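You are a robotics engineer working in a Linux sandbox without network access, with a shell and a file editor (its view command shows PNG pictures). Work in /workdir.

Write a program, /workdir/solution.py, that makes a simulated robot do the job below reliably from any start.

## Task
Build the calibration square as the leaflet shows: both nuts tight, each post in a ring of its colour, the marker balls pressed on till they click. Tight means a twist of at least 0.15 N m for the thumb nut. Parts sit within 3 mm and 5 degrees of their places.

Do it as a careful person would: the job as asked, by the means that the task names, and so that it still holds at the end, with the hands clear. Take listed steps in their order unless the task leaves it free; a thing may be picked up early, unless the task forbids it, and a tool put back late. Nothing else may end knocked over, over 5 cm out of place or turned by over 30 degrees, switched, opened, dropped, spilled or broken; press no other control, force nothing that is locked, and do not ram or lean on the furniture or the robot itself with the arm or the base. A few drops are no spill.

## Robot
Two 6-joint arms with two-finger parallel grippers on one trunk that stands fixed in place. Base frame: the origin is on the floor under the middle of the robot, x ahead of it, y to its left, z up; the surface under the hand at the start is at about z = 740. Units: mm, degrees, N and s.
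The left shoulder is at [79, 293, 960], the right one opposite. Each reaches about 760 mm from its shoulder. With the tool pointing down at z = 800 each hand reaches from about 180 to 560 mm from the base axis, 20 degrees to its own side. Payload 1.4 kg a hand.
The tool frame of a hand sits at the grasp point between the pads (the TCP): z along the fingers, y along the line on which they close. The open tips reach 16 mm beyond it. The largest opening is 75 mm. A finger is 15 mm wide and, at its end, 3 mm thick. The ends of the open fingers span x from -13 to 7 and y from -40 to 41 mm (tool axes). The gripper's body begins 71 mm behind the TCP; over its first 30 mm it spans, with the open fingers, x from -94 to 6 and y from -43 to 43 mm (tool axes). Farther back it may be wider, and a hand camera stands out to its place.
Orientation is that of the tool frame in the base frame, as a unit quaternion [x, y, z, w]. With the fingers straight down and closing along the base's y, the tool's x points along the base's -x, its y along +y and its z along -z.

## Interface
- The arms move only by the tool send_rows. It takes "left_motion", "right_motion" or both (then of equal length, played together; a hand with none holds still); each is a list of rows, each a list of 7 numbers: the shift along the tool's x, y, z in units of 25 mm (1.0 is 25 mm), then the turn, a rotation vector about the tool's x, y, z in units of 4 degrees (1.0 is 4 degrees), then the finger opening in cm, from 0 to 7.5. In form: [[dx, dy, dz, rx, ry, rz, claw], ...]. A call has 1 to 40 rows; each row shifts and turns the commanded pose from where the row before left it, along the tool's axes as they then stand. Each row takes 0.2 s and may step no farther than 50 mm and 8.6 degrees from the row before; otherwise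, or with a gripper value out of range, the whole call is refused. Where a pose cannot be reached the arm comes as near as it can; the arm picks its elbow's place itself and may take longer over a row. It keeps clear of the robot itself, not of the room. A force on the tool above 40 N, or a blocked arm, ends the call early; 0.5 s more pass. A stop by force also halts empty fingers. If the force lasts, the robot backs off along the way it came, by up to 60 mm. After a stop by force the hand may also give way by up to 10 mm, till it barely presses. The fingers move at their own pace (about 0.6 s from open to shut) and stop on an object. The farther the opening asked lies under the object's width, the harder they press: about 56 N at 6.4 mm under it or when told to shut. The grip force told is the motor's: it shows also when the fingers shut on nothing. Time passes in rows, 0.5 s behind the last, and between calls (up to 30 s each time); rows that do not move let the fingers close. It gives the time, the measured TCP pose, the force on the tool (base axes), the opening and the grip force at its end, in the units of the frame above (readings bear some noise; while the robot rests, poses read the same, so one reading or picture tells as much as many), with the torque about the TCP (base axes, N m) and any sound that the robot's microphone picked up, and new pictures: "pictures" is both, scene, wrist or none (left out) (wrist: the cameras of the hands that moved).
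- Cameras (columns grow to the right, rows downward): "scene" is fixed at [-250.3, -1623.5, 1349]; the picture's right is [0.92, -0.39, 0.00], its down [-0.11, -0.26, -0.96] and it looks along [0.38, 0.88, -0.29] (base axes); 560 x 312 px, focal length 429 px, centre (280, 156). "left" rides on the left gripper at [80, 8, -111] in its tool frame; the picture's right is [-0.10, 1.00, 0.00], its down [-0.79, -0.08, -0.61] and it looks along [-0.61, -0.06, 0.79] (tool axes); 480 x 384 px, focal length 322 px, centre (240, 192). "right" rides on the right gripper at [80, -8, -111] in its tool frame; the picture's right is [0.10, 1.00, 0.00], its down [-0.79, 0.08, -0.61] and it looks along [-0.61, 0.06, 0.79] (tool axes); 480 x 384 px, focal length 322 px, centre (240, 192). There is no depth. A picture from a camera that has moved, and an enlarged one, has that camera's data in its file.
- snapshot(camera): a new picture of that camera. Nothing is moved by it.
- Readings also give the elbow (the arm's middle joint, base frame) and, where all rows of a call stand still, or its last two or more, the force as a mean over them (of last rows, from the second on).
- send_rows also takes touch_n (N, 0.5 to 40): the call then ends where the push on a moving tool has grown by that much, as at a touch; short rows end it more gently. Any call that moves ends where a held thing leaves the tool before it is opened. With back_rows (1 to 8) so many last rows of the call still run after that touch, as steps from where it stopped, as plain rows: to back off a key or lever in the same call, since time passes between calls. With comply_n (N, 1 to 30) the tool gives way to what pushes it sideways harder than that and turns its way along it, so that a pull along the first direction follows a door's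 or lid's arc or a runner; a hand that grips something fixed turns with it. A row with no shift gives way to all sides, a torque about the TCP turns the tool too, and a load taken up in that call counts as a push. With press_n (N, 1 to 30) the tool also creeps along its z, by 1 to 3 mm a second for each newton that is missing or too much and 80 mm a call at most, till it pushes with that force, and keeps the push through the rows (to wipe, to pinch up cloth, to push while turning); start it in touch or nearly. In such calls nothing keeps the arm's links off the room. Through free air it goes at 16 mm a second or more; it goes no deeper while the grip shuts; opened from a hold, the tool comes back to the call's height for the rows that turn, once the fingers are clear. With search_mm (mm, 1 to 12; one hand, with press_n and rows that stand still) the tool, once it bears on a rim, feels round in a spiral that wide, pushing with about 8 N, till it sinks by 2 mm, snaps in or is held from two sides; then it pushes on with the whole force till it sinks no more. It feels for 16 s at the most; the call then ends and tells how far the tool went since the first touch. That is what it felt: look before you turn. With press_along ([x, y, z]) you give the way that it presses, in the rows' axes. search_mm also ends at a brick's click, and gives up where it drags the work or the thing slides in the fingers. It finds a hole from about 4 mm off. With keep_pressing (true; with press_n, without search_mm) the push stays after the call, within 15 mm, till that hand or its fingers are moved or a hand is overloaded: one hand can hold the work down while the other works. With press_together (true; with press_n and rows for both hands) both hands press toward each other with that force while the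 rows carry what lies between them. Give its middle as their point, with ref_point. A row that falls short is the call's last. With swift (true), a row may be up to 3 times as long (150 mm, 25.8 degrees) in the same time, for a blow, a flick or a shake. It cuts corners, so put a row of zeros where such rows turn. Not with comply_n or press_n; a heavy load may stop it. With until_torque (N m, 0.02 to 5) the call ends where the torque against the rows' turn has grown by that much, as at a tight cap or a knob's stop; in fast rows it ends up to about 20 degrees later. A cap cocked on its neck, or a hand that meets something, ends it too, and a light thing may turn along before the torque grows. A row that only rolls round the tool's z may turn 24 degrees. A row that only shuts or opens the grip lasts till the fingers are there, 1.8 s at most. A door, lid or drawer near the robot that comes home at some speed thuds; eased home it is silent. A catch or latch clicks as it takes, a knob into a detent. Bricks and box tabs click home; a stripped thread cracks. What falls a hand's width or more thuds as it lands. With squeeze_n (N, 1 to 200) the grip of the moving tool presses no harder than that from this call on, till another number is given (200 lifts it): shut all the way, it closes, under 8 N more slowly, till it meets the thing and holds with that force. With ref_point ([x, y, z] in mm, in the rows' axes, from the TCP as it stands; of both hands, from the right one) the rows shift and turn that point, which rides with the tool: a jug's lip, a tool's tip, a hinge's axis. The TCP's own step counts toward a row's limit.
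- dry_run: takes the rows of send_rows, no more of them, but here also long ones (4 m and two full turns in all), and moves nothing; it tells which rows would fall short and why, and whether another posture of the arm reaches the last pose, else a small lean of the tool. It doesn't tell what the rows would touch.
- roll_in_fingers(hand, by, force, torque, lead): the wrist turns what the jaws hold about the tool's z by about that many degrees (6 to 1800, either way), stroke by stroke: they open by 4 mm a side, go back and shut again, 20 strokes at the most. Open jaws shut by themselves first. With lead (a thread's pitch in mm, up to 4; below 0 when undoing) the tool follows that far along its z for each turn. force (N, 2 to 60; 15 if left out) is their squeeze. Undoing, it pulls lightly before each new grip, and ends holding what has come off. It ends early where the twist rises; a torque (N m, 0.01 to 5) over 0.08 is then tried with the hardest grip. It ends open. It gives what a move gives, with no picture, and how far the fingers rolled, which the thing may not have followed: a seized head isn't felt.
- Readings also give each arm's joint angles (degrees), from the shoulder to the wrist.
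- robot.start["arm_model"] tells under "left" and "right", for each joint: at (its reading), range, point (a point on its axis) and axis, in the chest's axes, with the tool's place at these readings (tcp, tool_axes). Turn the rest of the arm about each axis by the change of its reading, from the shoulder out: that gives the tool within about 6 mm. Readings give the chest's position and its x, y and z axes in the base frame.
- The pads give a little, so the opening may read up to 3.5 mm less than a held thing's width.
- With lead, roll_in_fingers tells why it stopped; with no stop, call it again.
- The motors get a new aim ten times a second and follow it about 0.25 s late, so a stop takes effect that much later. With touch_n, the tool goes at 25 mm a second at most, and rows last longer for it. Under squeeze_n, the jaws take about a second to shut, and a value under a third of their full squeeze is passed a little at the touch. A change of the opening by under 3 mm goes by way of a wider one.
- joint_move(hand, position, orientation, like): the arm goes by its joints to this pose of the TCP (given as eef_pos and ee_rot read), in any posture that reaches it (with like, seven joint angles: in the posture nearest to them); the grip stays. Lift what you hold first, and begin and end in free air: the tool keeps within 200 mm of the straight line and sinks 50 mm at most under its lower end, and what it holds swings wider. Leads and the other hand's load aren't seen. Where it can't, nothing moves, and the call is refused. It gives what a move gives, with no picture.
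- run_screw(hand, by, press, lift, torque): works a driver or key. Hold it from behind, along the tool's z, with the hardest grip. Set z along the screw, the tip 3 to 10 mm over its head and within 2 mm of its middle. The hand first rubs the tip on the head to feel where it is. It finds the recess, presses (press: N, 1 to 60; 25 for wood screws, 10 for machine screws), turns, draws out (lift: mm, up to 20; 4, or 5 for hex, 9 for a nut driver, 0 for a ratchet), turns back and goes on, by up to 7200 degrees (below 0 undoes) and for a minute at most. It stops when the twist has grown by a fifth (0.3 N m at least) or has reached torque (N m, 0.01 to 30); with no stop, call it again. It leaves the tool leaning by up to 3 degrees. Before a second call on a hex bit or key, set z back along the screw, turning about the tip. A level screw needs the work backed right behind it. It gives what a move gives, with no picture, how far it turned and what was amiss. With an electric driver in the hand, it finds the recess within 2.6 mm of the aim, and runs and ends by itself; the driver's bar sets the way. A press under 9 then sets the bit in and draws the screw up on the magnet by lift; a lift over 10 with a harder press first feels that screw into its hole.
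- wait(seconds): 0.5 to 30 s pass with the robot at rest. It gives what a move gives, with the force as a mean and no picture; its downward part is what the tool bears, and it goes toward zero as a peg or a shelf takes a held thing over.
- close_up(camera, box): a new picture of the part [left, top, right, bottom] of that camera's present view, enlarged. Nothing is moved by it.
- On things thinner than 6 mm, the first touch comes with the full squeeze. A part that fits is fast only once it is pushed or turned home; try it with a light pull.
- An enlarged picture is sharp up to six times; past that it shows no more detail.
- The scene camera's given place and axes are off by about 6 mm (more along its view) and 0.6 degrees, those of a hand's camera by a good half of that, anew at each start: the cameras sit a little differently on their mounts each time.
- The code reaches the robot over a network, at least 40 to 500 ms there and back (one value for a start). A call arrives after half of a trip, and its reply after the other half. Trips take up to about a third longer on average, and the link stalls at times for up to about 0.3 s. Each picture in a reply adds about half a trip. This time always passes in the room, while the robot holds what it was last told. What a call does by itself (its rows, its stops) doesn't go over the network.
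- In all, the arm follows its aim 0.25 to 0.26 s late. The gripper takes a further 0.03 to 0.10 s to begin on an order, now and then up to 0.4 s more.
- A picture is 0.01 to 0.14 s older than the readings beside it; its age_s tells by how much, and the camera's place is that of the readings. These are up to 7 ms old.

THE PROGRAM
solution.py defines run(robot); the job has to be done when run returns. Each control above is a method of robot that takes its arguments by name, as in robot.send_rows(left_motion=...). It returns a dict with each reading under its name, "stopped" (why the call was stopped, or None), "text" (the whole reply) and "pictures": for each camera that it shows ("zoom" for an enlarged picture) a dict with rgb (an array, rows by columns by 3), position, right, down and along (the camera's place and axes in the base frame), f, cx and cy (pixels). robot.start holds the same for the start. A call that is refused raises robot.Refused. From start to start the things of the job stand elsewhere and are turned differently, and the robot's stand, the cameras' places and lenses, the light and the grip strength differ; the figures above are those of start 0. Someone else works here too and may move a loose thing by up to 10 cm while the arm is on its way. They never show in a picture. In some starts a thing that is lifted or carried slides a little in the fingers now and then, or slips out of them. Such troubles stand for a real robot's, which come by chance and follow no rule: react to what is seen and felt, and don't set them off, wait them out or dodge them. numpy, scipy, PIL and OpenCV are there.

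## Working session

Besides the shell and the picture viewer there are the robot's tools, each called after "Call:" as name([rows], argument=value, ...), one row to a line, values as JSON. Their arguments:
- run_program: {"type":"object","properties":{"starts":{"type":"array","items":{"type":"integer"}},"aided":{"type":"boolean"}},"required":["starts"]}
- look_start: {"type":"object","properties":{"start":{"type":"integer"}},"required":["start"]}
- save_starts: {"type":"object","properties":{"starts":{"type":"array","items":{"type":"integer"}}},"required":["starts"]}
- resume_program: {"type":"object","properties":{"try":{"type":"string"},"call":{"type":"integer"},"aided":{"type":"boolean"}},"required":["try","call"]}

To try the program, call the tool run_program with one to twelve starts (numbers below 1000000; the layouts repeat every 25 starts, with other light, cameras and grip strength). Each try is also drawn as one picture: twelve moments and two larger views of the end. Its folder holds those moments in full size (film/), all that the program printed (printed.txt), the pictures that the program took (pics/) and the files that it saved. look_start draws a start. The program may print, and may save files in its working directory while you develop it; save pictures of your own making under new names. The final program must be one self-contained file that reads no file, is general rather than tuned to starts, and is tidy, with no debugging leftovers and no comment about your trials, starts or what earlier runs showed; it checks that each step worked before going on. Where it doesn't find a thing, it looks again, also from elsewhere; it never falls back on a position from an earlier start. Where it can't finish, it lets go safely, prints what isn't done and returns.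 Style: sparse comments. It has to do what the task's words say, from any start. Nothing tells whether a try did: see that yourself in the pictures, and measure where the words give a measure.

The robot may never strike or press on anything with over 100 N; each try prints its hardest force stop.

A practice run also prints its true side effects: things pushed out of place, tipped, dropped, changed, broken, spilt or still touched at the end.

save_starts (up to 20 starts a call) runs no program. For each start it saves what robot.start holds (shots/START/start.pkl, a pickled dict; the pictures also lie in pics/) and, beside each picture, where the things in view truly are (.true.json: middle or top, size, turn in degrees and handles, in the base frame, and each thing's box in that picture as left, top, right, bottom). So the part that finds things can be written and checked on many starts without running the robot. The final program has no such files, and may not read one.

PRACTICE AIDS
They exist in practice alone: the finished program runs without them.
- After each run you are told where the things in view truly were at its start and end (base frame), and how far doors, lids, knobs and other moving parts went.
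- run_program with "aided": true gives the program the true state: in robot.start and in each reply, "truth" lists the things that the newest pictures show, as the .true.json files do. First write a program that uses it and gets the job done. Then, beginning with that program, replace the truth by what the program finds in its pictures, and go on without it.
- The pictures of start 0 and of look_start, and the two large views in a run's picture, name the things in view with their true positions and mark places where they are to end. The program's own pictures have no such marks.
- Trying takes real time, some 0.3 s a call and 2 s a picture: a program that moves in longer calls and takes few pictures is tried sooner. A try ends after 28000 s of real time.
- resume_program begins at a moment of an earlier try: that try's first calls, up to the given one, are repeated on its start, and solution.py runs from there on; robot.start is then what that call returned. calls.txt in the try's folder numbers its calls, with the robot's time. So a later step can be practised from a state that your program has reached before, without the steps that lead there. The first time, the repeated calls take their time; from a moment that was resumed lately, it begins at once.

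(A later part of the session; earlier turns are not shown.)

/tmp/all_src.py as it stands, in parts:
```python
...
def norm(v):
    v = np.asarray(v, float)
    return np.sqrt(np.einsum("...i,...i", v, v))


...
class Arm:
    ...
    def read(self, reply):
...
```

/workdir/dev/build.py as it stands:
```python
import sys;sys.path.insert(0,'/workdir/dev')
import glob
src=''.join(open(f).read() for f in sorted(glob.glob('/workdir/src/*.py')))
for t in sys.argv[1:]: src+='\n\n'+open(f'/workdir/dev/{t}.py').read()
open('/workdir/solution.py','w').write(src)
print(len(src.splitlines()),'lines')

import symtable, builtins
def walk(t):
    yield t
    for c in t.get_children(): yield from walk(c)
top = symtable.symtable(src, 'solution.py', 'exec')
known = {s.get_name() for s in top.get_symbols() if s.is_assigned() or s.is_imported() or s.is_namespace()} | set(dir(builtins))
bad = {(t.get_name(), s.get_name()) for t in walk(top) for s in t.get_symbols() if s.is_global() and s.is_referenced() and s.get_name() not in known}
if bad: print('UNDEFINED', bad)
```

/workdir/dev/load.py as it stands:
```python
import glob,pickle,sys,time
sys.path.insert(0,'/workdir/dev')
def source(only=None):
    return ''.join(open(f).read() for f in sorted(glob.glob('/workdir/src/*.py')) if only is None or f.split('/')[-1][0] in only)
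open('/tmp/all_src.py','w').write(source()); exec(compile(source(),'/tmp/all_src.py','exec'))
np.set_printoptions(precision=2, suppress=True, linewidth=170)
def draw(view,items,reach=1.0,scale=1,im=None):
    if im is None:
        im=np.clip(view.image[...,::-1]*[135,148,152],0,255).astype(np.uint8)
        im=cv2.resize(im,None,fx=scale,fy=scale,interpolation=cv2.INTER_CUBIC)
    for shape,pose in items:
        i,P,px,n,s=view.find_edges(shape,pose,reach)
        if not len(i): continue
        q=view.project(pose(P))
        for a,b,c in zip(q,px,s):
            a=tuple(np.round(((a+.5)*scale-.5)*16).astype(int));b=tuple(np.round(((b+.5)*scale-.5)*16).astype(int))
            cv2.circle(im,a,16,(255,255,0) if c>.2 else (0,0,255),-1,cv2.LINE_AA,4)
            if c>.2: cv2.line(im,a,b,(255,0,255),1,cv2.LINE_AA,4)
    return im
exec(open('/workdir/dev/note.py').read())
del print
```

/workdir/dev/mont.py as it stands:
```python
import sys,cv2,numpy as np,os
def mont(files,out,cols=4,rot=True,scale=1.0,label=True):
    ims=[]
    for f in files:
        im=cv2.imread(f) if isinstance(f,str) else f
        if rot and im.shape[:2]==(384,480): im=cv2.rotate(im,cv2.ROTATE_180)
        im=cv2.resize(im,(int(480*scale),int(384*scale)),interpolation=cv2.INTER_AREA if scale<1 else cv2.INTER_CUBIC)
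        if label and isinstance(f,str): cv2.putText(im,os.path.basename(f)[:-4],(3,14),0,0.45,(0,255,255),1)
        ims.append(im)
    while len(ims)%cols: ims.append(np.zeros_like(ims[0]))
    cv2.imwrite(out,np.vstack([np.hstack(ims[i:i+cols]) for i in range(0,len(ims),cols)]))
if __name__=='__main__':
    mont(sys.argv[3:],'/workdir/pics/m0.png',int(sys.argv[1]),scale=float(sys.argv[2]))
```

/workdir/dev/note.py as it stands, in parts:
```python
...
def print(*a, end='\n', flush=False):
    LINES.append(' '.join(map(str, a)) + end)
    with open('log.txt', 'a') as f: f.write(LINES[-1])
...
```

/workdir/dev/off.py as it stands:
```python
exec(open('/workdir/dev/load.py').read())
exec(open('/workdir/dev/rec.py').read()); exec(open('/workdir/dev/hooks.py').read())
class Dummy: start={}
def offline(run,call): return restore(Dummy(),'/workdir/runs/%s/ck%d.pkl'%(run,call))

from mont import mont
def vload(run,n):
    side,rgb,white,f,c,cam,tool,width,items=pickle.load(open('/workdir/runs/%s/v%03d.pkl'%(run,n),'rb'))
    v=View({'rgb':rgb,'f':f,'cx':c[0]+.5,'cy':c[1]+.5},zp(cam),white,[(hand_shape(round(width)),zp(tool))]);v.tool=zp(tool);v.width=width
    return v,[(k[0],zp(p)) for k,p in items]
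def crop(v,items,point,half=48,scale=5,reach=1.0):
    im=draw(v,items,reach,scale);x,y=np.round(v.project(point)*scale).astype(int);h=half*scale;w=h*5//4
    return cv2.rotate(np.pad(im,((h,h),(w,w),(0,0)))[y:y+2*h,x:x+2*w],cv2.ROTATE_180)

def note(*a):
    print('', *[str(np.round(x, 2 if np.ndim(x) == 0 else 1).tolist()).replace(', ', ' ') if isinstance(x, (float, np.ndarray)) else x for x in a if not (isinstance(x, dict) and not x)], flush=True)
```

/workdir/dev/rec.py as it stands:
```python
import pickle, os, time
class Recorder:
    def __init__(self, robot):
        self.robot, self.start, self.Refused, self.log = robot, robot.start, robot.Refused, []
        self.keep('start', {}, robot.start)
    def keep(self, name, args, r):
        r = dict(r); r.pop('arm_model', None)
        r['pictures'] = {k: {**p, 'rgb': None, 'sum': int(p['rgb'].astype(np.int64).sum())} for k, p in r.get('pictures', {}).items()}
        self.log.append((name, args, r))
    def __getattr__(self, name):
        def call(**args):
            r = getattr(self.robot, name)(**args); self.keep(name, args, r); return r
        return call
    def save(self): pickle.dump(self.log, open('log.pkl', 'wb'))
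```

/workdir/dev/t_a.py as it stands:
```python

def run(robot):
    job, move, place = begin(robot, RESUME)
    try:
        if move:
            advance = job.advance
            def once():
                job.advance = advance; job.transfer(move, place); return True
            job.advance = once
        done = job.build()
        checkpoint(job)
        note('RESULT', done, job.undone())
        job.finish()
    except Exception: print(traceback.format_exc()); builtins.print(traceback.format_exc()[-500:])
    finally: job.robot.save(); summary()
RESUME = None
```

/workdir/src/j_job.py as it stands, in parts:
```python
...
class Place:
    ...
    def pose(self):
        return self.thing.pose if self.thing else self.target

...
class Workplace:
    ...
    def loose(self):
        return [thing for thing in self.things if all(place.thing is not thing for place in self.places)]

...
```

```bash
cd /workdir; cut -c1-200 runs/047_start30/log.txt | head -24
```

```text
[ck725 1640s] MOVE ball right aside [701.8 -351.5 740.0] [500.0 -280.0 740.0] 4.97 36.0
[v1] seen [-0.8 0.6 1.3 -0.0 0.0 0.0] 0.97 186
 closed 19.1 [-1.3 0.8 -1.2]
[ck732 1659s] grip [-0.8 0.0 -0.5 0.0 -0.1 -0.1] 0.95 59
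[v2]   hover 0 [0.0 -0.2 0.2]
 left at [0.9 0.0 0.6 -0.2 0.2 0.0] 0.93 79
[v3][ck739 1677s] MOVE ball right place [500.4 -280.3 740.0] [460.8 -27.5 821.0] 0.21 12.0
[v4] seen [-0.6 1.4 0.0 -0.0 0.0 0.0] 0.91 85
 closed 18.9 [0.7 -0.8 0.7]
[ck744 1689s] grip [0.0 0.1 -0.0 0.0 -0.0 -0.0] 0.9 63
 flat short arm [1.1 -0.2 -0.0 -0.0 0.0 -1.0] 0.85 117
 post [0.8 0.7 0.1 -0.1 0.1 -0.0] 0.99 74
[v5]   hover 3 [-0.4 0.4 0.8]
 -1.2,-0.6,3.8 HEARD snap
 -0.6,-0.1,0.6 -0.8,0.0,0.4 flat short arm [0.6 -0.5 0.1 0.0 -0.0 -0.1] 0.9 122
 sits ball [0.1 0.1 1.2 0.1 0.4 0.0] 0.91 86
[v6][ck756 1712s] flat corner piece [-1.6 -0.3 -0.0 -0.0 0.0 0.4] 0.96 116
 flat corner piece [0.4 0.4 0.0 -0.0 -0.0 0.2] 0.97 72
 flat corner piece [0.0 0.0 -0.0 -0.0 -0.0 0.0] 1.0 83
 flat corner piece [0.4 0.4 0.0 -0.0 -0.0 0.2] 0.97 72
 flat long arm [1.4 0.9 0.1 0.0 -0.0 0.8] 0.8 184
 no flat long arm 0.5 146
 skew [-0.1 0.2 0.1] [0.8]
 flat corner piece [-0.0 -0.1 -0.0 -0.0 -0.0 -0.1] 1.0 77
```

```bash
cd /workdir; cp -r src bak/src_1935; sed -i "s/^RESUME = .*/RESUME = None/" dev/t_a.py; python dev/build.py rec note hooks t_a
```

```text
2441 lines
```

Call:
run_program(starts=[11,12,14,15,16,18,19,67,50,55])

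```text
start 11: the program ran to its end; ended at 1570 s after 635 calls; force stops 0; side effects: none; picture: runs/048_start11/film.png
truly, at the start (base frame, mm): corner piece middle [494.0, 272.0, 756.0], turned 24.0 degrees; long arm middle [495.0, -133.0, 750.0], turned -3.0 degrees; short arm middle [499.0, 6.0, 750.0], turned 83.0 degrees; spirit level middle [300.0, -8.0, 749.0], turned 79.0 degrees; spirit level middle [632.0, 291.0, 749.0], turned -118.0 degrees; tall gold post middle [489.0, -382.0, 786.0], turned -99.0 degrees; short red post middle [269.0, -176.0, 759.0], turned 91.0 degrees; medium blue post middle [437.0, -420.0, 775.0], turned -99.0 degrees; short red post middle [644.0, 97.0, 759.0], turned 84.0 degrees; medium blue post middle [496.0, -338.0, 775.0], turned -99.0 degrees; tall gold post middle [481.0, -427.0, 786.0], turned -99.0 degrees; thumb nut middle [400.0, 0.0, 747.0], turned -142.0 degrees; thumb nut middle [417.0, 56.0, 747.0], turned 158.0 degrees; marker ball middle [556.0, -235.0, 754.0], turned 70.0 degrees; marker ball middle [700.0, -365.0, 754.0], turned 2.0 degrees; marker ball middle [340.0, -185.0, 754.0], turned 71.0 degrees
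truly, at the end (base frame, mm): corner piece middle [326.0, -32.0, 756.0], turned -30.0 degrees; long arm middle [412.0, -115.0, 750.0], turned -31.0 degrees; short arm middle [347.0, 58.0, 750.0], turned 60.0 degrees; spirit level middle [415.0, -117.0, 762.0], turned -31.0 degrees; spirit level middle [362.0, 83.0, 762.0], turned -121.0 degrees; tall gold post middle [387.0, 126.0, 788.0], turned -24.0 degrees; short red post middle [370.0, -90.0, 768.0], turned 76.0 degrees; medium blue post middle [337.0, 40.0, 777.0], turned -10.0 degrees; short red post middle [503.0, -170.0, 768.0], turned 90.0 degrees; medium blue post middle [460.0, -144.0, 777.0], turned -95.0 degrees; tall gold post middle [288.0, -42.0, 789.0], turned 33.0 degrees; thumb nut middle [333.0, -68.0, 767.0], turned -174.0 degrees; thumb nut middle [315.0, 3.0, 767.0], turned 112.0 degrees; marker ball middle [288.0, -42.0, 836.0], turned 13.0 degrees; marker ball middle [387.0, 126.0, 836.0], turned 70.0 degrees; marker ball middle [460.0, -144.0, 814.0], turned 123.0 degrees
moves 22 aside 3 descents 23 | RESULT True []

start 12: the program ran to its end; ended at 1543 s after 663 calls; force stops 0; side effects: none; picture: runs/048_start12/film.png
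truly, at the start (base frame, mm): corner piece middle [268.0, -61.0, 756.0], turned 156.0 degrees; long arm middle [545.0, 129.0, 750.0], turned -70.0 degrees; short arm middle [438.0, 84.0, 750.0], turned 84.0 degrees; spirit level middle [317.0, 118.0, 749.0], turned -36.0 degrees; spirit level middle [592.0, 325.0, 749.0], turned -20.0 degrees; tall gold post middle [575.0, -307.0, 786.0], turned -98.0 degrees; short red post middle [429.0, -158.0, 759.0], turned -5.0 degrees; medium blue post middle [524.0, -345.0, 775.0], turned -98.0 degrees; short red post middle [538.0, -93.0, 759.0], turned 151.0 degrees; medium blue post middle [581.0, -262.0, 775.0], turned -98.0 degrees; tall gold post middle [568.0, -351.0, 786.0], turned -98.0 degrees; thumb nut middle [376.0, 312.0, 747.0], turned -65.0 degrees; thumb nut middle [434.0, 257.0, 747.0], turned -107.0 degrees; marker ball middle [366.0, -327.0, 754.0], turned 136.0 degrees; marker ball middle [308.0, 44.0, 754.0], turned -99.0 degrees; marker ball middle [564.0, -34.0, 754.0], turned 16.0 degrees
truly, at the end (base frame, mm): corner piece middle [330.0, -46.0, 756.0], turned -93.0 degrees; long arm middle [298.0, -160.0, 750.0], turned -92.0 degrees; short arm middle [420.0, -23.0, 750.0], turned -3.0 degrees; spirit level middle [298.0, -164.0, 762.0], turned -93.0 degrees; spirit level middle [449.0, -24.0, 762.0], turned -3.0 degrees; tall gold post middle [499.0, -27.0, 788.0], turned -73.0 degrees; short red post middle [300.0, -112.0, 768.0], turned 13.0 degrees; medium blue post middle [399.0, -21.0, 777.0], turned -114.0 degrees; short red post middle [294.0, -266.0, 768.0], turned 30.0 degrees; medium blue post middle [296.0, -217.0, 777.0], turned 171.0 degrees; tall gold post middle [304.0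, -16.0, 789.0], turned -82.0 degrees; thumb nut middle [356.0, -19.0, 767.0], turned -150.0 degrees; thumb nut middle [301.0, -69.0, 767.0], turned 149.0 degrees; marker ball middle [304.0, -16.0, 836.0], turned 177.0 degrees; marker ball middle [296.0, -217.0, 814.0], turned -143.0 degrees; marker ball middle [499.0, -27.0, 836.0], turned 17.0 degrees
moves 20 aside 1 descents 20 | RESULT True []

start 14: the program ran to its end; ended at 1799 s after 690 calls; force stops 0; side effects: none; picture: runs/048_start14/film.png
truly, at the start (base frame, mm): corner piece middle [334.0, 157.0, 756.0], turned 23.0 degrees; long arm middle [357.0, -21.0, 750.0], turned -6.0 degrees; short arm middle [288.0, 433.0, 750.0], turned 143.0 degrees; spirit level middle [508.0, 111.0, 749.0], turned 71.0 degrees; spirit level middle [248.0, 144.0, 749.0], turned 88.0 degrees; tall gold post middle [563.0, -208.0, 786.0], turned -95.0 degrees; short red post middle [259.0, -117.0, 759.0], turned 119.0 degrees; medium blue post middle [515.0, -249.0, 775.0], turned -95.0 degrees; short red post middle [522.0, -367.0, 759.0], turned -96.0 degrees; medium blue post middle [567.0, -163.0, 775.0], turned -95.0 degrees; tall gold post middle [560.0, -253.0, 786.0], turned -95.0 degrees; thumb nut middle [566.0, 196.0, 747.0], turned -52.0 degrees; thumb nut middle [430.0, 148.0, 747.0], turned -31.0 degrees; marker ball middle [619.0, -329.0, 754.0], turned -58.0 degrees; marker ball middle [225.0, -158.0, 754.0], turned 151.0 degrees; marker ball middle [425.0, -307.0, 754.0], turned 104.0 degrees
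truly, at the end (base frame, mm): corner piece middle [301.0, 2.0, 756.0], turned -15.0 degrees; long arm middle [406.0, -55.0, 750.0], turned -15.0 degrees; short arm middle [298.0, 94.0, 750.0], turned 75.0 degrees; spirit level middle [306.0, 122.0, 762.0], turned -105.0 degrees; spirit level middle [409.0, -56.0, 762.0], turned -15.0 degrees; tall gold post middle [267.0, -17.0, 789.0], turned -149.0 degrees; short red post middle [509.0, -83.0, 768.0], turned -62.0 degrees; medium blue post middle [292.0, 74.0, 777.0], turned 7.0 degrees; short red post middle [359.0, -42.0, 768.0], turned -89.0 degrees; medium blue post middle [461.0, -70.0, 777.0], turned -58.0 degrees; tall gold post middle [319.0, 171.0, 788.0], turned -36.0 degrees; thumb nut middle [317.0, -31.0, 767.0], turned 124.0 degrees; thumb nut middle [281.0, 33.0, 767.0], turned -113.0 degrees; marker ball middle [319.0, 171.0, 836.0], turned 2.0 degrees; marker ball middle [509.0, -83.0, 796.0], turned 5.0 degrees; marker ball middle [359.0, -42.0, 796.0], turned 57.0 degrees
moves 21 aside 1 descents 21 | TROUBLE: stopped in row 8 (left hand): the held thing left the tool; the commanded pose is now the measured on | REGRIP [-0.1 -0.0 1.1 0.0 -1.5 -0.0] 0.87 | RESULT True []

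start 15: the program ran to its end; ended at 1525 s after 633 calls; force stops 0; side effects: none; picture: runs/048_start15/film.png
truly, at the start (base frame, mm): corner piece middle [234.0, -170.0, 756.0], turned 153.0 degrees; long arm middle [474.0, -153.0, 750.0], turned -86.0 degrees; short arm middle [452.0, 118.0, 750.0], turned -15.0 degrees; spirit level middle [328.0, 30.0, 749.0], turned 163.0 degrees; spirit level middle [368.0, 304.0, 749.0], turned -40.0 degrees; tall gold post middle [553.0, -401.0, 786.0], turned -104.0 degrees; short red post middle [351.0, -106.0, 759.0], turned -49.0 degrees; medium blue post middle [498.0, -434.0, 775.0], turned -104.0 degrees; short red post middle [621.0, -329.0, 759.0], turned 48.0 degrees; medium blue post middle [564.0, -358.0, 775.0], turned -104.0 degrees; tall gold post middle [542.0, -445.0, 786.0], turned -104.0 degrees; thumb nut middle [367.0, -28.0, 747.0], turned -173.0 degrees; thumb nut middle [298.0, -74.0, 747.0], turned -47.0 degrees; marker ball middle [546.0, -262.0, 754.0], turned 44.0 degrees; marker ball middle [283.0, -282.0, 754.0], turned 99.0 degrees; marker ball middle [275.0, -431.0, 754.0], turned 174.0 degrees
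truly, at the end (base frame, mm): corner piece middle [327.0, 12.0, 756.0], turned -91.0 degrees; long arm middle [299.0, -103.0, 750.0], turned -90.0 degrees; short arm middle [416.0, 39.0, 750.0], turned -1.0 degrees; spirit level middle [299.0, -108.0, 762.0], turned -91.0 degrees; spirit level middle [445.0, 39.0, 762.0], turned -1.0 degrees; short red post middle [299.0, -210.0, 768.0], turned -66.0 degrees; medium blue post middle [395.0, 39.0, 777.0], turned -102.0 degrees; short red post middle [300.0, -55.0, 768.0], turned 110.0 degrees; medium blue post middle [299.0, -160.0, 777.0], turned -166.0 degrees; tall gold post middle [300.0, 40.0, 789.0], turned 77.0 degrees; thumb nut middle [299.0, -12.0, 767.0], turned 157.0 degrees; thumb nut middle [352.0, 40.0, 767.0], turned -61.0 degrees; marker ball middle [300.0, -55.0, 796.0], turned 130.0 degrees; marker ball middle [395.0, 39.0, 814.0], turned 171.0 degrees; marker ball middle [299.0, -160.0, 814.0], turned -111.0 degrees; marker ball middle [299.0, -210.0, 796.0], turned 178.0 degrees
moves 21 aside 2 descents 22 | RESULT True []

start 16: the program ran to its end; ended at 1628 s after 605 calls; force stops 0; side effects: none; picture: runs/048_start16/film.png
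truly, at the start (base frame, mm): corner piece middle [357.0, -109.0, 756.0], turned -157.0 degrees; long arm middle [557.0, -146.0, 750.0], turned 84.0 degrees; short arm middle [463.0, 74.0, 750.0], turned 1.0 degrees; spirit level middle [357.0, -16.0, 749.0], turned -16.0 degrees; spirit level middle [491.0, 159.0, 749.0], turned 48.0 degrees; tall gold post middle [462.0, -500.0, 786.0], turned -94.0 degrees; short red post middle [321.0, -204.0, 759.0], turned -36.0 degrees; medium blue post middle [414.0, -542.0, 775.0], turned -94.0 degrees; short red post middle [386.0, -230.0, 759.0], turned -21.0 degrees; medium blue post middle [465.0, -455.0, 775.0], turned -94.0 degrees; tall gold post middle [459.0, -545.0, 786.0], turned -94.0 degrees; thumb nut middle [448.0, -98.0, 747.0], turned 76.0 degrees; thumb nut middle [618.0, -66.0, 747.0], turned -10.0 degrees; marker ball middle [529.0, -489.0, 754.0], turned -5.0 degrees; marker ball middle [521.0, -391.0, 754.0], turned -31.0 degrees; marker ball middle [452.0, -233.0, 754.0], turned -57.0 degrees
truly, at the end (base frame, mm): corner piece middle [297.0, -100.0, 756.0], turned -16.0 degrees; long arm middle [400.0, -159.0, 750.0], turned -16.0 degrees; short arm middle [294.0, -8.0, 750.0], turned 74.0 degrees; spirit level middle [404.0, -160.0, 762.0], turned -16.0 degrees; tall gold post middle [316.0, 69.0, 788.0], turned -22.0 degrees; short red post middle [503.0, -188.0, 768.0], turned -71.0 degrees; medium blue post middle [289.0, -27.0, 777.0], turned -12.0 degrees; short red post middle [354.0, -146.0, 768.0], turned 3.0 degrees; medium blue post middle [455.0, -174.0, 777.0], turned -63.0 degrees; tall gold post middle [262.0, -119.0, 789.0], turned 75.0 degrees; thumb nut middle [277.0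, -69.0, 767.0], turned 73.0 degrees; thumb nut middle [312.0, -134.0, 767.0], turned -12.0 degrees; marker ball middle [354.0, -146.0, 796.0], turned 139.0 degrees; marker ball middle [262.0, -119.0, 836.0], turned 56.0 degrees; marker ball middle [289.0, -27.0, 814.0], turned 28.0 degrees; marker ball middle [503.0, -188.0, 796.0], turned 159.0 degrees
moves 20 aside 1 descents 20 | REGRIP [-1.0 0.0 0.8 -0.2 0.3 -0.1] 0.95 | RESULT True []

start 18: the program ran to its end; ended at 1605 s after 591 calls; force stops 0; side effects: none; picture: runs/048_start18/film.png
truly, at the start (base frame, mm): corner piece middle [382.0, -122.0, 756.0], turned 87.0 degrees; long arm middle [622.0, 36.0, 750.0], turned -74.0 degrees; short arm middle [496.0, 254.0, 750.0], turned -178.0 degrees; spirit level middle [500.0, 352.0, 749.0], turned -166.0 degrees; spirit level middle [346.0, 182.0, 749.0], turned 19.0 degrees; tall gold post middle [652.0, -319.0, 786.0], turned -95.0 degrees; short red post middle [339.0, -306.0, 759.0], turned 16.0 degrees; medium blue post middle [604.0, -360.0, 775.0], turned -95.0 degrees; short red post middle [596.0, -191.0, 759.0], turned -26.0 degrees; medium blue post middle [656.0, -274.0, 775.0], turned -95.0 degrees; tall gold post middle [648.0, -364.0, 786.0], turned -95.0 degrees; thumb nut middle [393.0, 53.0, 747.0], turned 165.0 degrees; thumb nut middle [393.0, 105.0, 747.0], turned 9.0 degrees; marker ball middle [367.0, -49.0, 754.0], turned -174.0 degrees; marker ball middle [502.0, -87.0, 754.0], turned -68.0 degrees; marker ball middle [410.0, -245.0, 754.0], turned -66.0 degrees
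truly, at the end (base frame, mm): corner piece middle [344.0, -111.0, 756.0], turned -1.0 degrees; long arm middle [460.0, -139.0, 750.0], turned 0.0 degrees; short arm middle [318.0, -23.0, 750.0], turned 89.0 degrees; spirit level middle [319.0, 7.0, 762.0], turned 90.0 degrees; spirit level middle [464.0, -139.0, 762.0], turned 0.0 degrees; tall gold post middle [319.0, 56.0, 788.0], turned -34.0 degrees; short red post middle [567.0, -139.0, 768.0], turned 135.0 degrees; medium blue post middle [318.0, -43.0, 777.0], turned -179.0 degrees; short red post middle [412.0, -139.0, 768.0], turned 98.0 degrees; medium blue post middle [517.0, -139.0, 777.0], turned -77.0 degrees; tall gold post middle [316.0, -139.0, 789.0], turned -42.0 degrees; thumb nut middle [368.0, -139.0, 767.0], turned 67.0 degrees; thumb nut middle [317.0, -87.0, 767.0], turned 17.0 degrees; marker ball middle [318.0, -43.0, 814.0], turned -167.0 degrees; marker ball middle [412.0, -139.0, 796.0], turned -116.0 degrees; marker ball middle [319.0, 56.0, 836.0], turned 25.0 degrees
moves 19 aside 1 descents 19 | REGRIP [0.0 -0.2 0.0 0.0 0.3 0.0] 1.0 | TROUBLE: cannot get hold of the ball | TROUBLE: cannot get hold of the ball | TROUBLE: cannot get hold of the ball | TROUBLE: cannot get hold of the ball | TROUBLE: cannot get hold of the ball | TROUBLE: cannot get hold of the ball | TROUBLE: cannot get hold of the ball | TROUBLE: cannot get hold of the ball | TROUBLE: cannot get hold of the ball | RESULT False ['ball not in place']

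start 19: the program ran to its end; ended at 1603 s after 673 calls; force stops 0; side effects: none; picture: runs/048_start19/film.png
truly, at the start (base frame, mm): corner piece middle [409.0, -56.0, 756.0], turned 62.0 degrees; long arm middle [623.0, -191.0, 750.0], turned 98.0 degrees; short arm middle [455.0, 204.0, 750.0], turned 18.0 degrees; spirit level middle [552.0, -25.0, 749.0], turned 149.0 degrees; spirit level middle [537.0, 58.0, 749.0], turned -121.0 degrees; tall gold post middle [630.0, -402.0, 786.0], turned -88.0 degrees; short red post middle [442.0, -290.0, 759.0], turned 34.0 degrees; medium blue post middle [586.0, -449.0, 775.0], turned -88.0 degrees; short red post middle [484.0, -199.0, 759.0], turned 132.0 degrees; medium blue post middle [629.0, -357.0, 775.0], turned -88.0 degrees; tall gold post middle [631.0, -447.0, 786.0], turned -88.0 degrees; thumb nut middle [529.0, -113.0, 747.0], turned -85.0 degrees; thumb nut middle [540.0, 121.0, 747.0], turned 69.0 degrees; marker ball middle [477.0, -153.0, 754.0], turned 86.0 degrees; marker ball middle [543.0, -527.0, 754.0], turned 139.0 degrees; marker ball middle [538.0, -576.0, 754.0], turned -125.0 degrees
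truly, at the end (base frame, mm): corner piece middle [360.0, -169.0, 756.0], turned -31.0 degrees; long arm middle [445.0, -252.0, 750.0], turned -31.0 degrees; short arm middle [381.0, -79.0, 750.0], turned 59.0 degrees; spirit level middle [396.0, -54.0, 762.0], turned 59.0 degrees; spirit level middle [448.0, -254.0, 762.0], turned 149.0 degrees; tall gold post middle [421.0, -11.0, 788.0], turned -50.0 degrees; short red post middle [537.0, -307.0, 768.0], turned -135.0 degrees; medium blue post middle [370.0, -97.0, 777.0], turned -36.0 degrees; short red post middle [404.0, -227.0, 768.0], turned 137.0 degrees; medium blue post middle [494.0, -281.0, 777.0], turned -84.0 degrees; tall gold post middle [322.0, -179.0, 789.0], turned -55.0 degrees; thumb nut middle [366.0, -205.0, 767.0], turned 164.0 degrees; thumb nut middle [349.0, -134.0, 767.0], turned -15.0 degrees; marker ball middle [404.0, -227.0, 796.0], turned 85.0 degrees; marker ball middle [537.0, -307.0, 796.0], turned 162.0 degrees; marker ball middle [494.0, -281.0, 814.0], turned -96.0 degrees
moves 22 aside 3 descents 22 | RESULT True []

start 67: the program ran to its end; ended at 840 s after 249 calls; force stops 0; side effects: none; picture: runs/048_start67/film.png
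truly, at the start (base frame, mm): corner piece middle [531.0, 185.0, 756.0], turned 152.0 degrees; long arm middle [696.0, 16.0, 750.0], turned -96.0 degrees; short arm middle [673.0, 352.0, 750.0], turned -87.0 degrees; spirit level middle [453.0, 352.0, 749.0], turned -53.0 degrees; spirit level middle [420.0, 206.0, 749.0], turned 36.0 degrees; tall gold post middle [537.0, -167.0, 786.0], turned -62.0 degrees; short red post middle [392.0, -366.0, 759.0], turned 136.0 degrees; medium blue post middle [519.0, -228.0, 775.0], turned -62.0 degrees; short red post middle [708.0, -371.0, 759.0], turned 39.0 degrees; medium blue post middle [516.0, -128.0, 775.0], turned -62.0 degrees; tall gold post middle [559.0, -207.0, 786.0], turned -62.0 degrees; thumb nut middle [467.0, 435.0, 747.0], turned -118.0 degrees; thumb nut middle [595.0, 93.0, 747.0], turned -98.0 degrees; marker ball middle [511.0, 94.0, 754.0], turned 83.0 degrees; marker ball middle [656.0, -168.0, 754.0], turned 126.0 degrees; marker ball middle [431.0, 8.0, 754.0], turned -38.0 degrees
truly, at the end (base frame, mm): corner piece middle [395.0, 133.0, 756.0], turned -90.0 degrees; long arm middle [657.0, 12.0, 750.0], turned -61.0 degrees; short arm middle [484.0, 160.0, 750.0], turned 0.0 degrees; spirit level middle [453.0, 352.0, 749.0], turned -53.0 degrees; spirit level middle [417.0, 240.0, 749.0], turned 0.0 degrees; tall gold post middle [537.0, -167.0, 786.0], turned -62.0 degrees; short red post middle [392.0, -366.0, 759.0], turned 136.0 degrees; medium blue post middle [519.0, -228.0, 775.0], turned -62.0 degrees; short red post middle [708.0, -371.0, 759.0], turned 39.0 degrees; medium blue post middle [516.0, -128.0, 775.0], turned -62.0 degrees; tall gold post middle [559.0, -207.0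, 786.0], turned -62.0 degrees; thumb nut middle [467.0, 435.0, 747.0], turned -118.0 degrees; thumb nut middle [499.0, 279.0, 747.0], turned -81.0 degrees; marker ball middle [511.0, 94.0, 754.0], turned 83.0 degrees; marker ball middle [656.0, -168.0, 754.0], turned 126.0 degrees; marker ball middle [431.0, 8.0, 754.0], turned -38.0 degrees
moves 14 aside 12 descents 6 | TROUBLE: the long arm is not where it should be | TROUBLE: the long arm is not where it should be | TROUBLE: the long arm is not where it should be | TROUBLE: the long arm is not where it should be | TROUBLE: the long arm is not where it should be | RESULT False ['long arm not in place', 'nut not in place', 'nut not in place', 'level not in place', 'level no

start 50: the program ran to its end; ended at 1855 s after 742 calls; force stops 0; side effects: none; picture: runs/048_start50/film.png
truly, at the start (base frame, mm): corner piece middle [492.0, 277.0, 756.0], turned 17.0 degrees; long arm middle [500.0, 22.0, 750.0], turned -102.0 degrees; short arm middle [341.0, -32.0, 750.0], turned 16.0 degrees; spirit level middle [265.0, 81.0, 749.0], turned 169.0 degrees; spirit level middle [393.0, 75.0, 749.0], turned 126.0 degrees; tall gold post middle [517.0, -332.0, 786.0], turned -92.0 degrees; short red post middle [277.0, -243.0, 759.0], turned -102.0 degrees; medium blue post middle [471.0, -376.0, 775.0], turned -92.0 degrees; short red post middle [462.0, -218.0, 759.0], turned 11.0 degrees; medium blue post middle [519.0, -287.0, 775.0], turned -92.0 degrees; tall gold post middle [516.0, -377.0, 786.0], turned -92.0 degrees; thumb nut middle [356.0, 304.0, 747.0], turned -133.0 degrees; thumb nut middle [337.0, 100.0, 747.0], turned -24.0 degrees; marker ball middle [342.0, -501.0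, 754.0], turned 94.0 degrees; marker ball middle [531.0, -142.0, 754.0], turned 34.0 degrees; marker ball middle [335.0, -135.0, 754.0], turned 72.0 degrees
truly, at the end (base frame, mm): corner piece middle [303.0, 108.0, 756.0], turned -61.0 degrees; long arm middle [334.0, -7.0, 750.0], turned -61.0 degrees; short arm middle [367.0, 175.0, 750.0], turned 28.0 degrees; spirit level middle [393.0, 189.0, 762.0], turned -151.0 degrees; spirit level middle [336.0, -10.0, 762.0], turned 119.0 degrees; tall gold post middle [437.0, 213.0, 788.0], turned 111.0 degrees; short red post middle [311.0, 36.0, 768.0], turned -50.0 degrees; medium blue post middle [349.0, 165.0, 777.0], turned -29.0 degrees; short red post middle [385.0, -100.0, 768.0], turned 35.0 degrees; medium blue post middle [361.0, -57.0, 777.0], turned -127.0 degrees; tall gold post middle [265.0, 119.0, 789.0], turned -29.0 degrees; thumb nut middle [290.0, 74.0, 767.0], turned 147.0 degrees; thumb nut middle [311.0, 144.0, 767.0], turned -72.0 degrees; marker ball middle [265.0, 119.0, 836.0], turned -67.0 degrees; marker ball middle [385.0, -100.0, 796.0], turned 135.0 degrees; marker ball middle [349.0, 165.0, 814.0], turned -157.0 degrees
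moves 23 aside 2 descents 22 | TROUBLE: the level is not where it should be | TROUBLE: stopped in row 3 (left hand): the held thing left the tool; the commanded pose is now the measured on | TROUBLE: the red post is not where it should be | RESULT True []

start 55: the program ran to its end; ended at 1899 s after 705 calls; force stops 0; side effects: none; picture: runs/048_start55/film.png
truly, at the start (base frame, mm): corner piece middle [314.0, -174.0, 756.0], turned -93.0 degrees; long arm middle [561.0, -32.0, 750.0], turned 89.0 degrees; short arm middle [582.0, 191.0, 750.0], turned -176.0 degrees; spirit level middle [383.0, 25.0, 749.0], turned 34.0 degrees; spirit level middle [497.0, 109.0, 749.0], turned 77.0 degrees; tall gold post middle [550.0, -413.0, 786.0], turned -77.0 degrees; short red post middle [566.0, -543.0, 759.0], turned 169.0 degrees; medium blue post middle [516.0, -467.0, 775.0], turned -77.0 degrees; short red post middle [340.0, -550.0, 759.0], turned -157.0 degrees; medium blue post middle [539.0, -370.0, 775.0], turned -77.0 degrees; tall gold post middle [560.0, -457.0, 786.0], turned -77.0 degrees; thumb nut middle [407.0, 146.0, 747.0], turned -41.0 degrees; thumb nut middle [354.0, -31.0, 747.0], turned 120.0 degrees; marker ball middle [456.0, -472.0, 762.0], turned 180.0 degrees; marker ball middle [452.0, -131.0, 754.0], turned 120.0 degrees; marker ball middle [286.0, -355.0, 754.0], turned -178.0 degrees
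truly, at the end (base frame, mm): corner piece middle [334.0, -137.0, 756.0], turned -60.0 degrees; long arm middle [368.0, -251.0, 750.0], turned -60.0 degrees; short arm middle [398.0, -70.0, 750.0], turned 30.0 degrees; spirit level middle [370.0, -254.0, 762.0], turned -60.0 degrees; spirit level middle [424.0, -55.0, 762.0], turned -150.0 degrees; tall gold post middle [296.0, -127.0, 789.0], turned 68.0 degrees; short red post middle [344.0, -209.0, 768.0], turned -149.0 degrees; medium blue post middle [380.0, -80.0, 777.0], turned 57.0 degrees; short red post middle [421.0, -343.0, 768.0], turned -133.0 degrees; medium blue post middle [397.0, -300.0, 777.0], turned 20.0 degrees; tall gold post middle [467.0, -30.0, 788.0], turned -53.0 degrees; thumb nut middle [322.0, -172.0, 767.0], turned -90.0 degrees; thumb nut middle [342.0, -101.0, 767.0], turned 93.0 degrees; marker ball middle [467.0, -30.0, 836.0], turned -23.0 degrees; marker ball middle [296.0, -127.0, 836.0], turned -118.0 degrees; marker ball middle [380.0, -80.0, 814.0], turned 134.0 degrees
moves 21 aside 2 descents 23 | REGRIP [0.2 -0.0 2.4 0.0 -2.7 0.0] 0.87 | REGRIP [-0.1 0.1 0.0 0.0 -1.1 -0.0] 0.92 | RESULT True []
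```

```bash
cd /workdir; grep "MOVE\|TROUBLE\|found\|dragged\|again\|closed" runs/048_start67/log.txt | cut -c1-130 | tail -48; cd dev; cat > t1.py <<'E'
exec(open('off.py').read())
import glob,re,time,sys
def last(run): return max(int(re.findall(r'ck(\d+)',f)[0]) for f in glob.glob('/workdir/runs/%s/ck*.pkl'%run))
job,_,_=offline(sys.argv[1],last(sys.argv[1]))
t=job.loose[0];print(t.kind,t.pose.p,t.pose.lean,t.floor,[norm((t.pose.p-a.base)[:2]).round() for a in job.arms])
from surv import show as sh
cv2.imwrite('/workdir/pics/m0.png',sh(job.bench,job.things))
E
python t1.py 048_start18
```

```text
 found 18
 found short arm [669.3 468.8 740.0] -86.65 0.0 37
[ck72 281s] MOVE level left aside [423.1 206.4 740.0] [420.0 240.0 740.0] 0.05 0.0
 closed 14.9 [1.0 -0.5 -1.1]
[v3][ck85 313s] MOVE corner piece left place [571.9 196.2 740.0] [370.0 160.0 740.0] 0.17 0.0
 closed 31.5 [-0.2 -0.0 1.9]
[v6][ck97 343s] MOVE ball right aside [394.4 -56.4 740.0] [480.0 -360.0 740.0] 0.01 0.0
 closed 18.7 [1.0 -0.5 0.8]
[v9][ck110 374s] MOVE short arm left aside [669.3 468.8 740.0] None 1.31 38.0
 dragged [629.6 264.0 770.2] [2.7 -0.3 -0.4]
 found short arm [696.7 462.0 740.0] -111.44 0.0 2
[ck118 416s] MOVE short arm left aside [696.7 462.0 740.0] [540.0 204.0 740.0] 3.12 30.0
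   again [3.6 0.1 -2.5]
   again [3.0 0.5 -3.8]
 closed 32.0 [-0.4 -1.1 -0.2]
[v13][ck135 470s] MOVE short arm left place [540.7 202.0 740.0] [370.4 159.6 740.0] 0.1 0.0
 closed 31.8 [-1.4 0.1 0.4]
[v16][ck159 519s] MOVE long arm left aside [715.5 158.0 740.0] None 1.8 44.0
   again [0.3 -3.9 -1.3]
   again [-1.0 -3.2 -1.4]
 dragged [663.2 139.1 770.5] [4.9 -0.2 -1.6]
 found long arm [651.6 159.2 740.0] -77.07 0.0 3
[ck173 582s] MOVE nut left aside [599.1 93.0 740.0] [500.0 280.0 740.0] 0.6 24.0
   again [2.4 -0.6 1.4]
 closed 24.4 [0.7 0.7 1.7]
[v20][ck188 628s] MOVE long arm left aside [651.6 159.2 740.0] None 1.4 30.0
 dragged [611.2 124.2 772.3] [4.2 -0.6 1.1]
 found long arm [590.3 137.5 740.0] -61.01 0.0 3
[ck198 681s] MOVE long arm left aside [590.3 137.5 740.0] [560.0 196.5 740.0] 4.01 33.0
[v22] TROUBLE: the long arm is not where it should be 
 found long arm [590.2 137.4 740.0] -61.03 0.0 3
[ck208 714s] MOVE long arm left aside [590.2 137.4 740.0] [560.0 196.5 740.0] 4.71 33.0
[v23] TROUBLE: the long arm is not where it should be 
 found long arm [590.2 137.3 740.0] -60.98 0.0 3
[ck218 747s] MOVE long arm left aside [590.2 137.3 740.0] [560.0 196.5 740.0] 5.41 33.0
[v24] TROUBLE: the long arm is not where it should be 
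 found long arm [590.4 137.6 740.0] -60.89 0.0 2
[ck226 769s] MOVE long arm left aside [590.4 137.6 740.0] [560.0 196.5 740.0] 6.11 33.0
[v25] TROUBLE: the long arm is not where it should be 
 found long arm [590.3 137.7 740.0] -60.87 0.0 2
[ck235 795s] MOVE long arm left aside [590.3 137.7 740.0] [560.0 196.5 740.0] 6.81 33.0
[v26] TROUBLE: the long arm is not where it should be 
 found long arm [590.4 137.4 740.0] -60.95 0.0 3
ball [ 741.47 -242.05  740.  ] 0.0 740.0 [np.float64(871.0), np.float64(684.0)]
```

View /workdir/pics/m0.png

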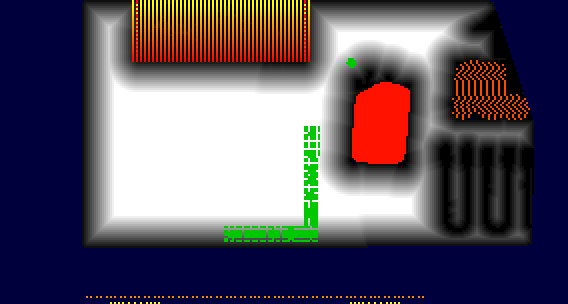

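```bash
cd /workdir; ls; wc -l src/*; ls runs | tail -30
```

```text
bak
dev
pics
runs
shots
solution.py
src
start0
   139 src/a_geometry.py
   163 src/b_shapes.py
   174 src/c_vision.py
    63 src/d_parts.py
    54 src/e_kinematics.py
   193 src/f_arm.py
   262 src/g_finding.py
   105 src/h_bench.py
   201 src/i_planning.py
   338 src/j_job.py
   143 src/k_inspect.py
    95 src/k_nuts.py
   407 src/l_handling.py
    10 src/z_run.txt
  2347 total
037_start5
038_start5
039_start5
040_start5
041_start17
042_start17
043_start25
043_start26
043_start27
043_start28
043_start29
043_start30
043_start31
043_start34
043_start38
043_start42
044_start30
045_start30
046_start30
047_start30
048_start11
048_start12
048_start14
048_start15
048_start16
048_start18
048_start19
048_start50
048_start55
048_start67
```

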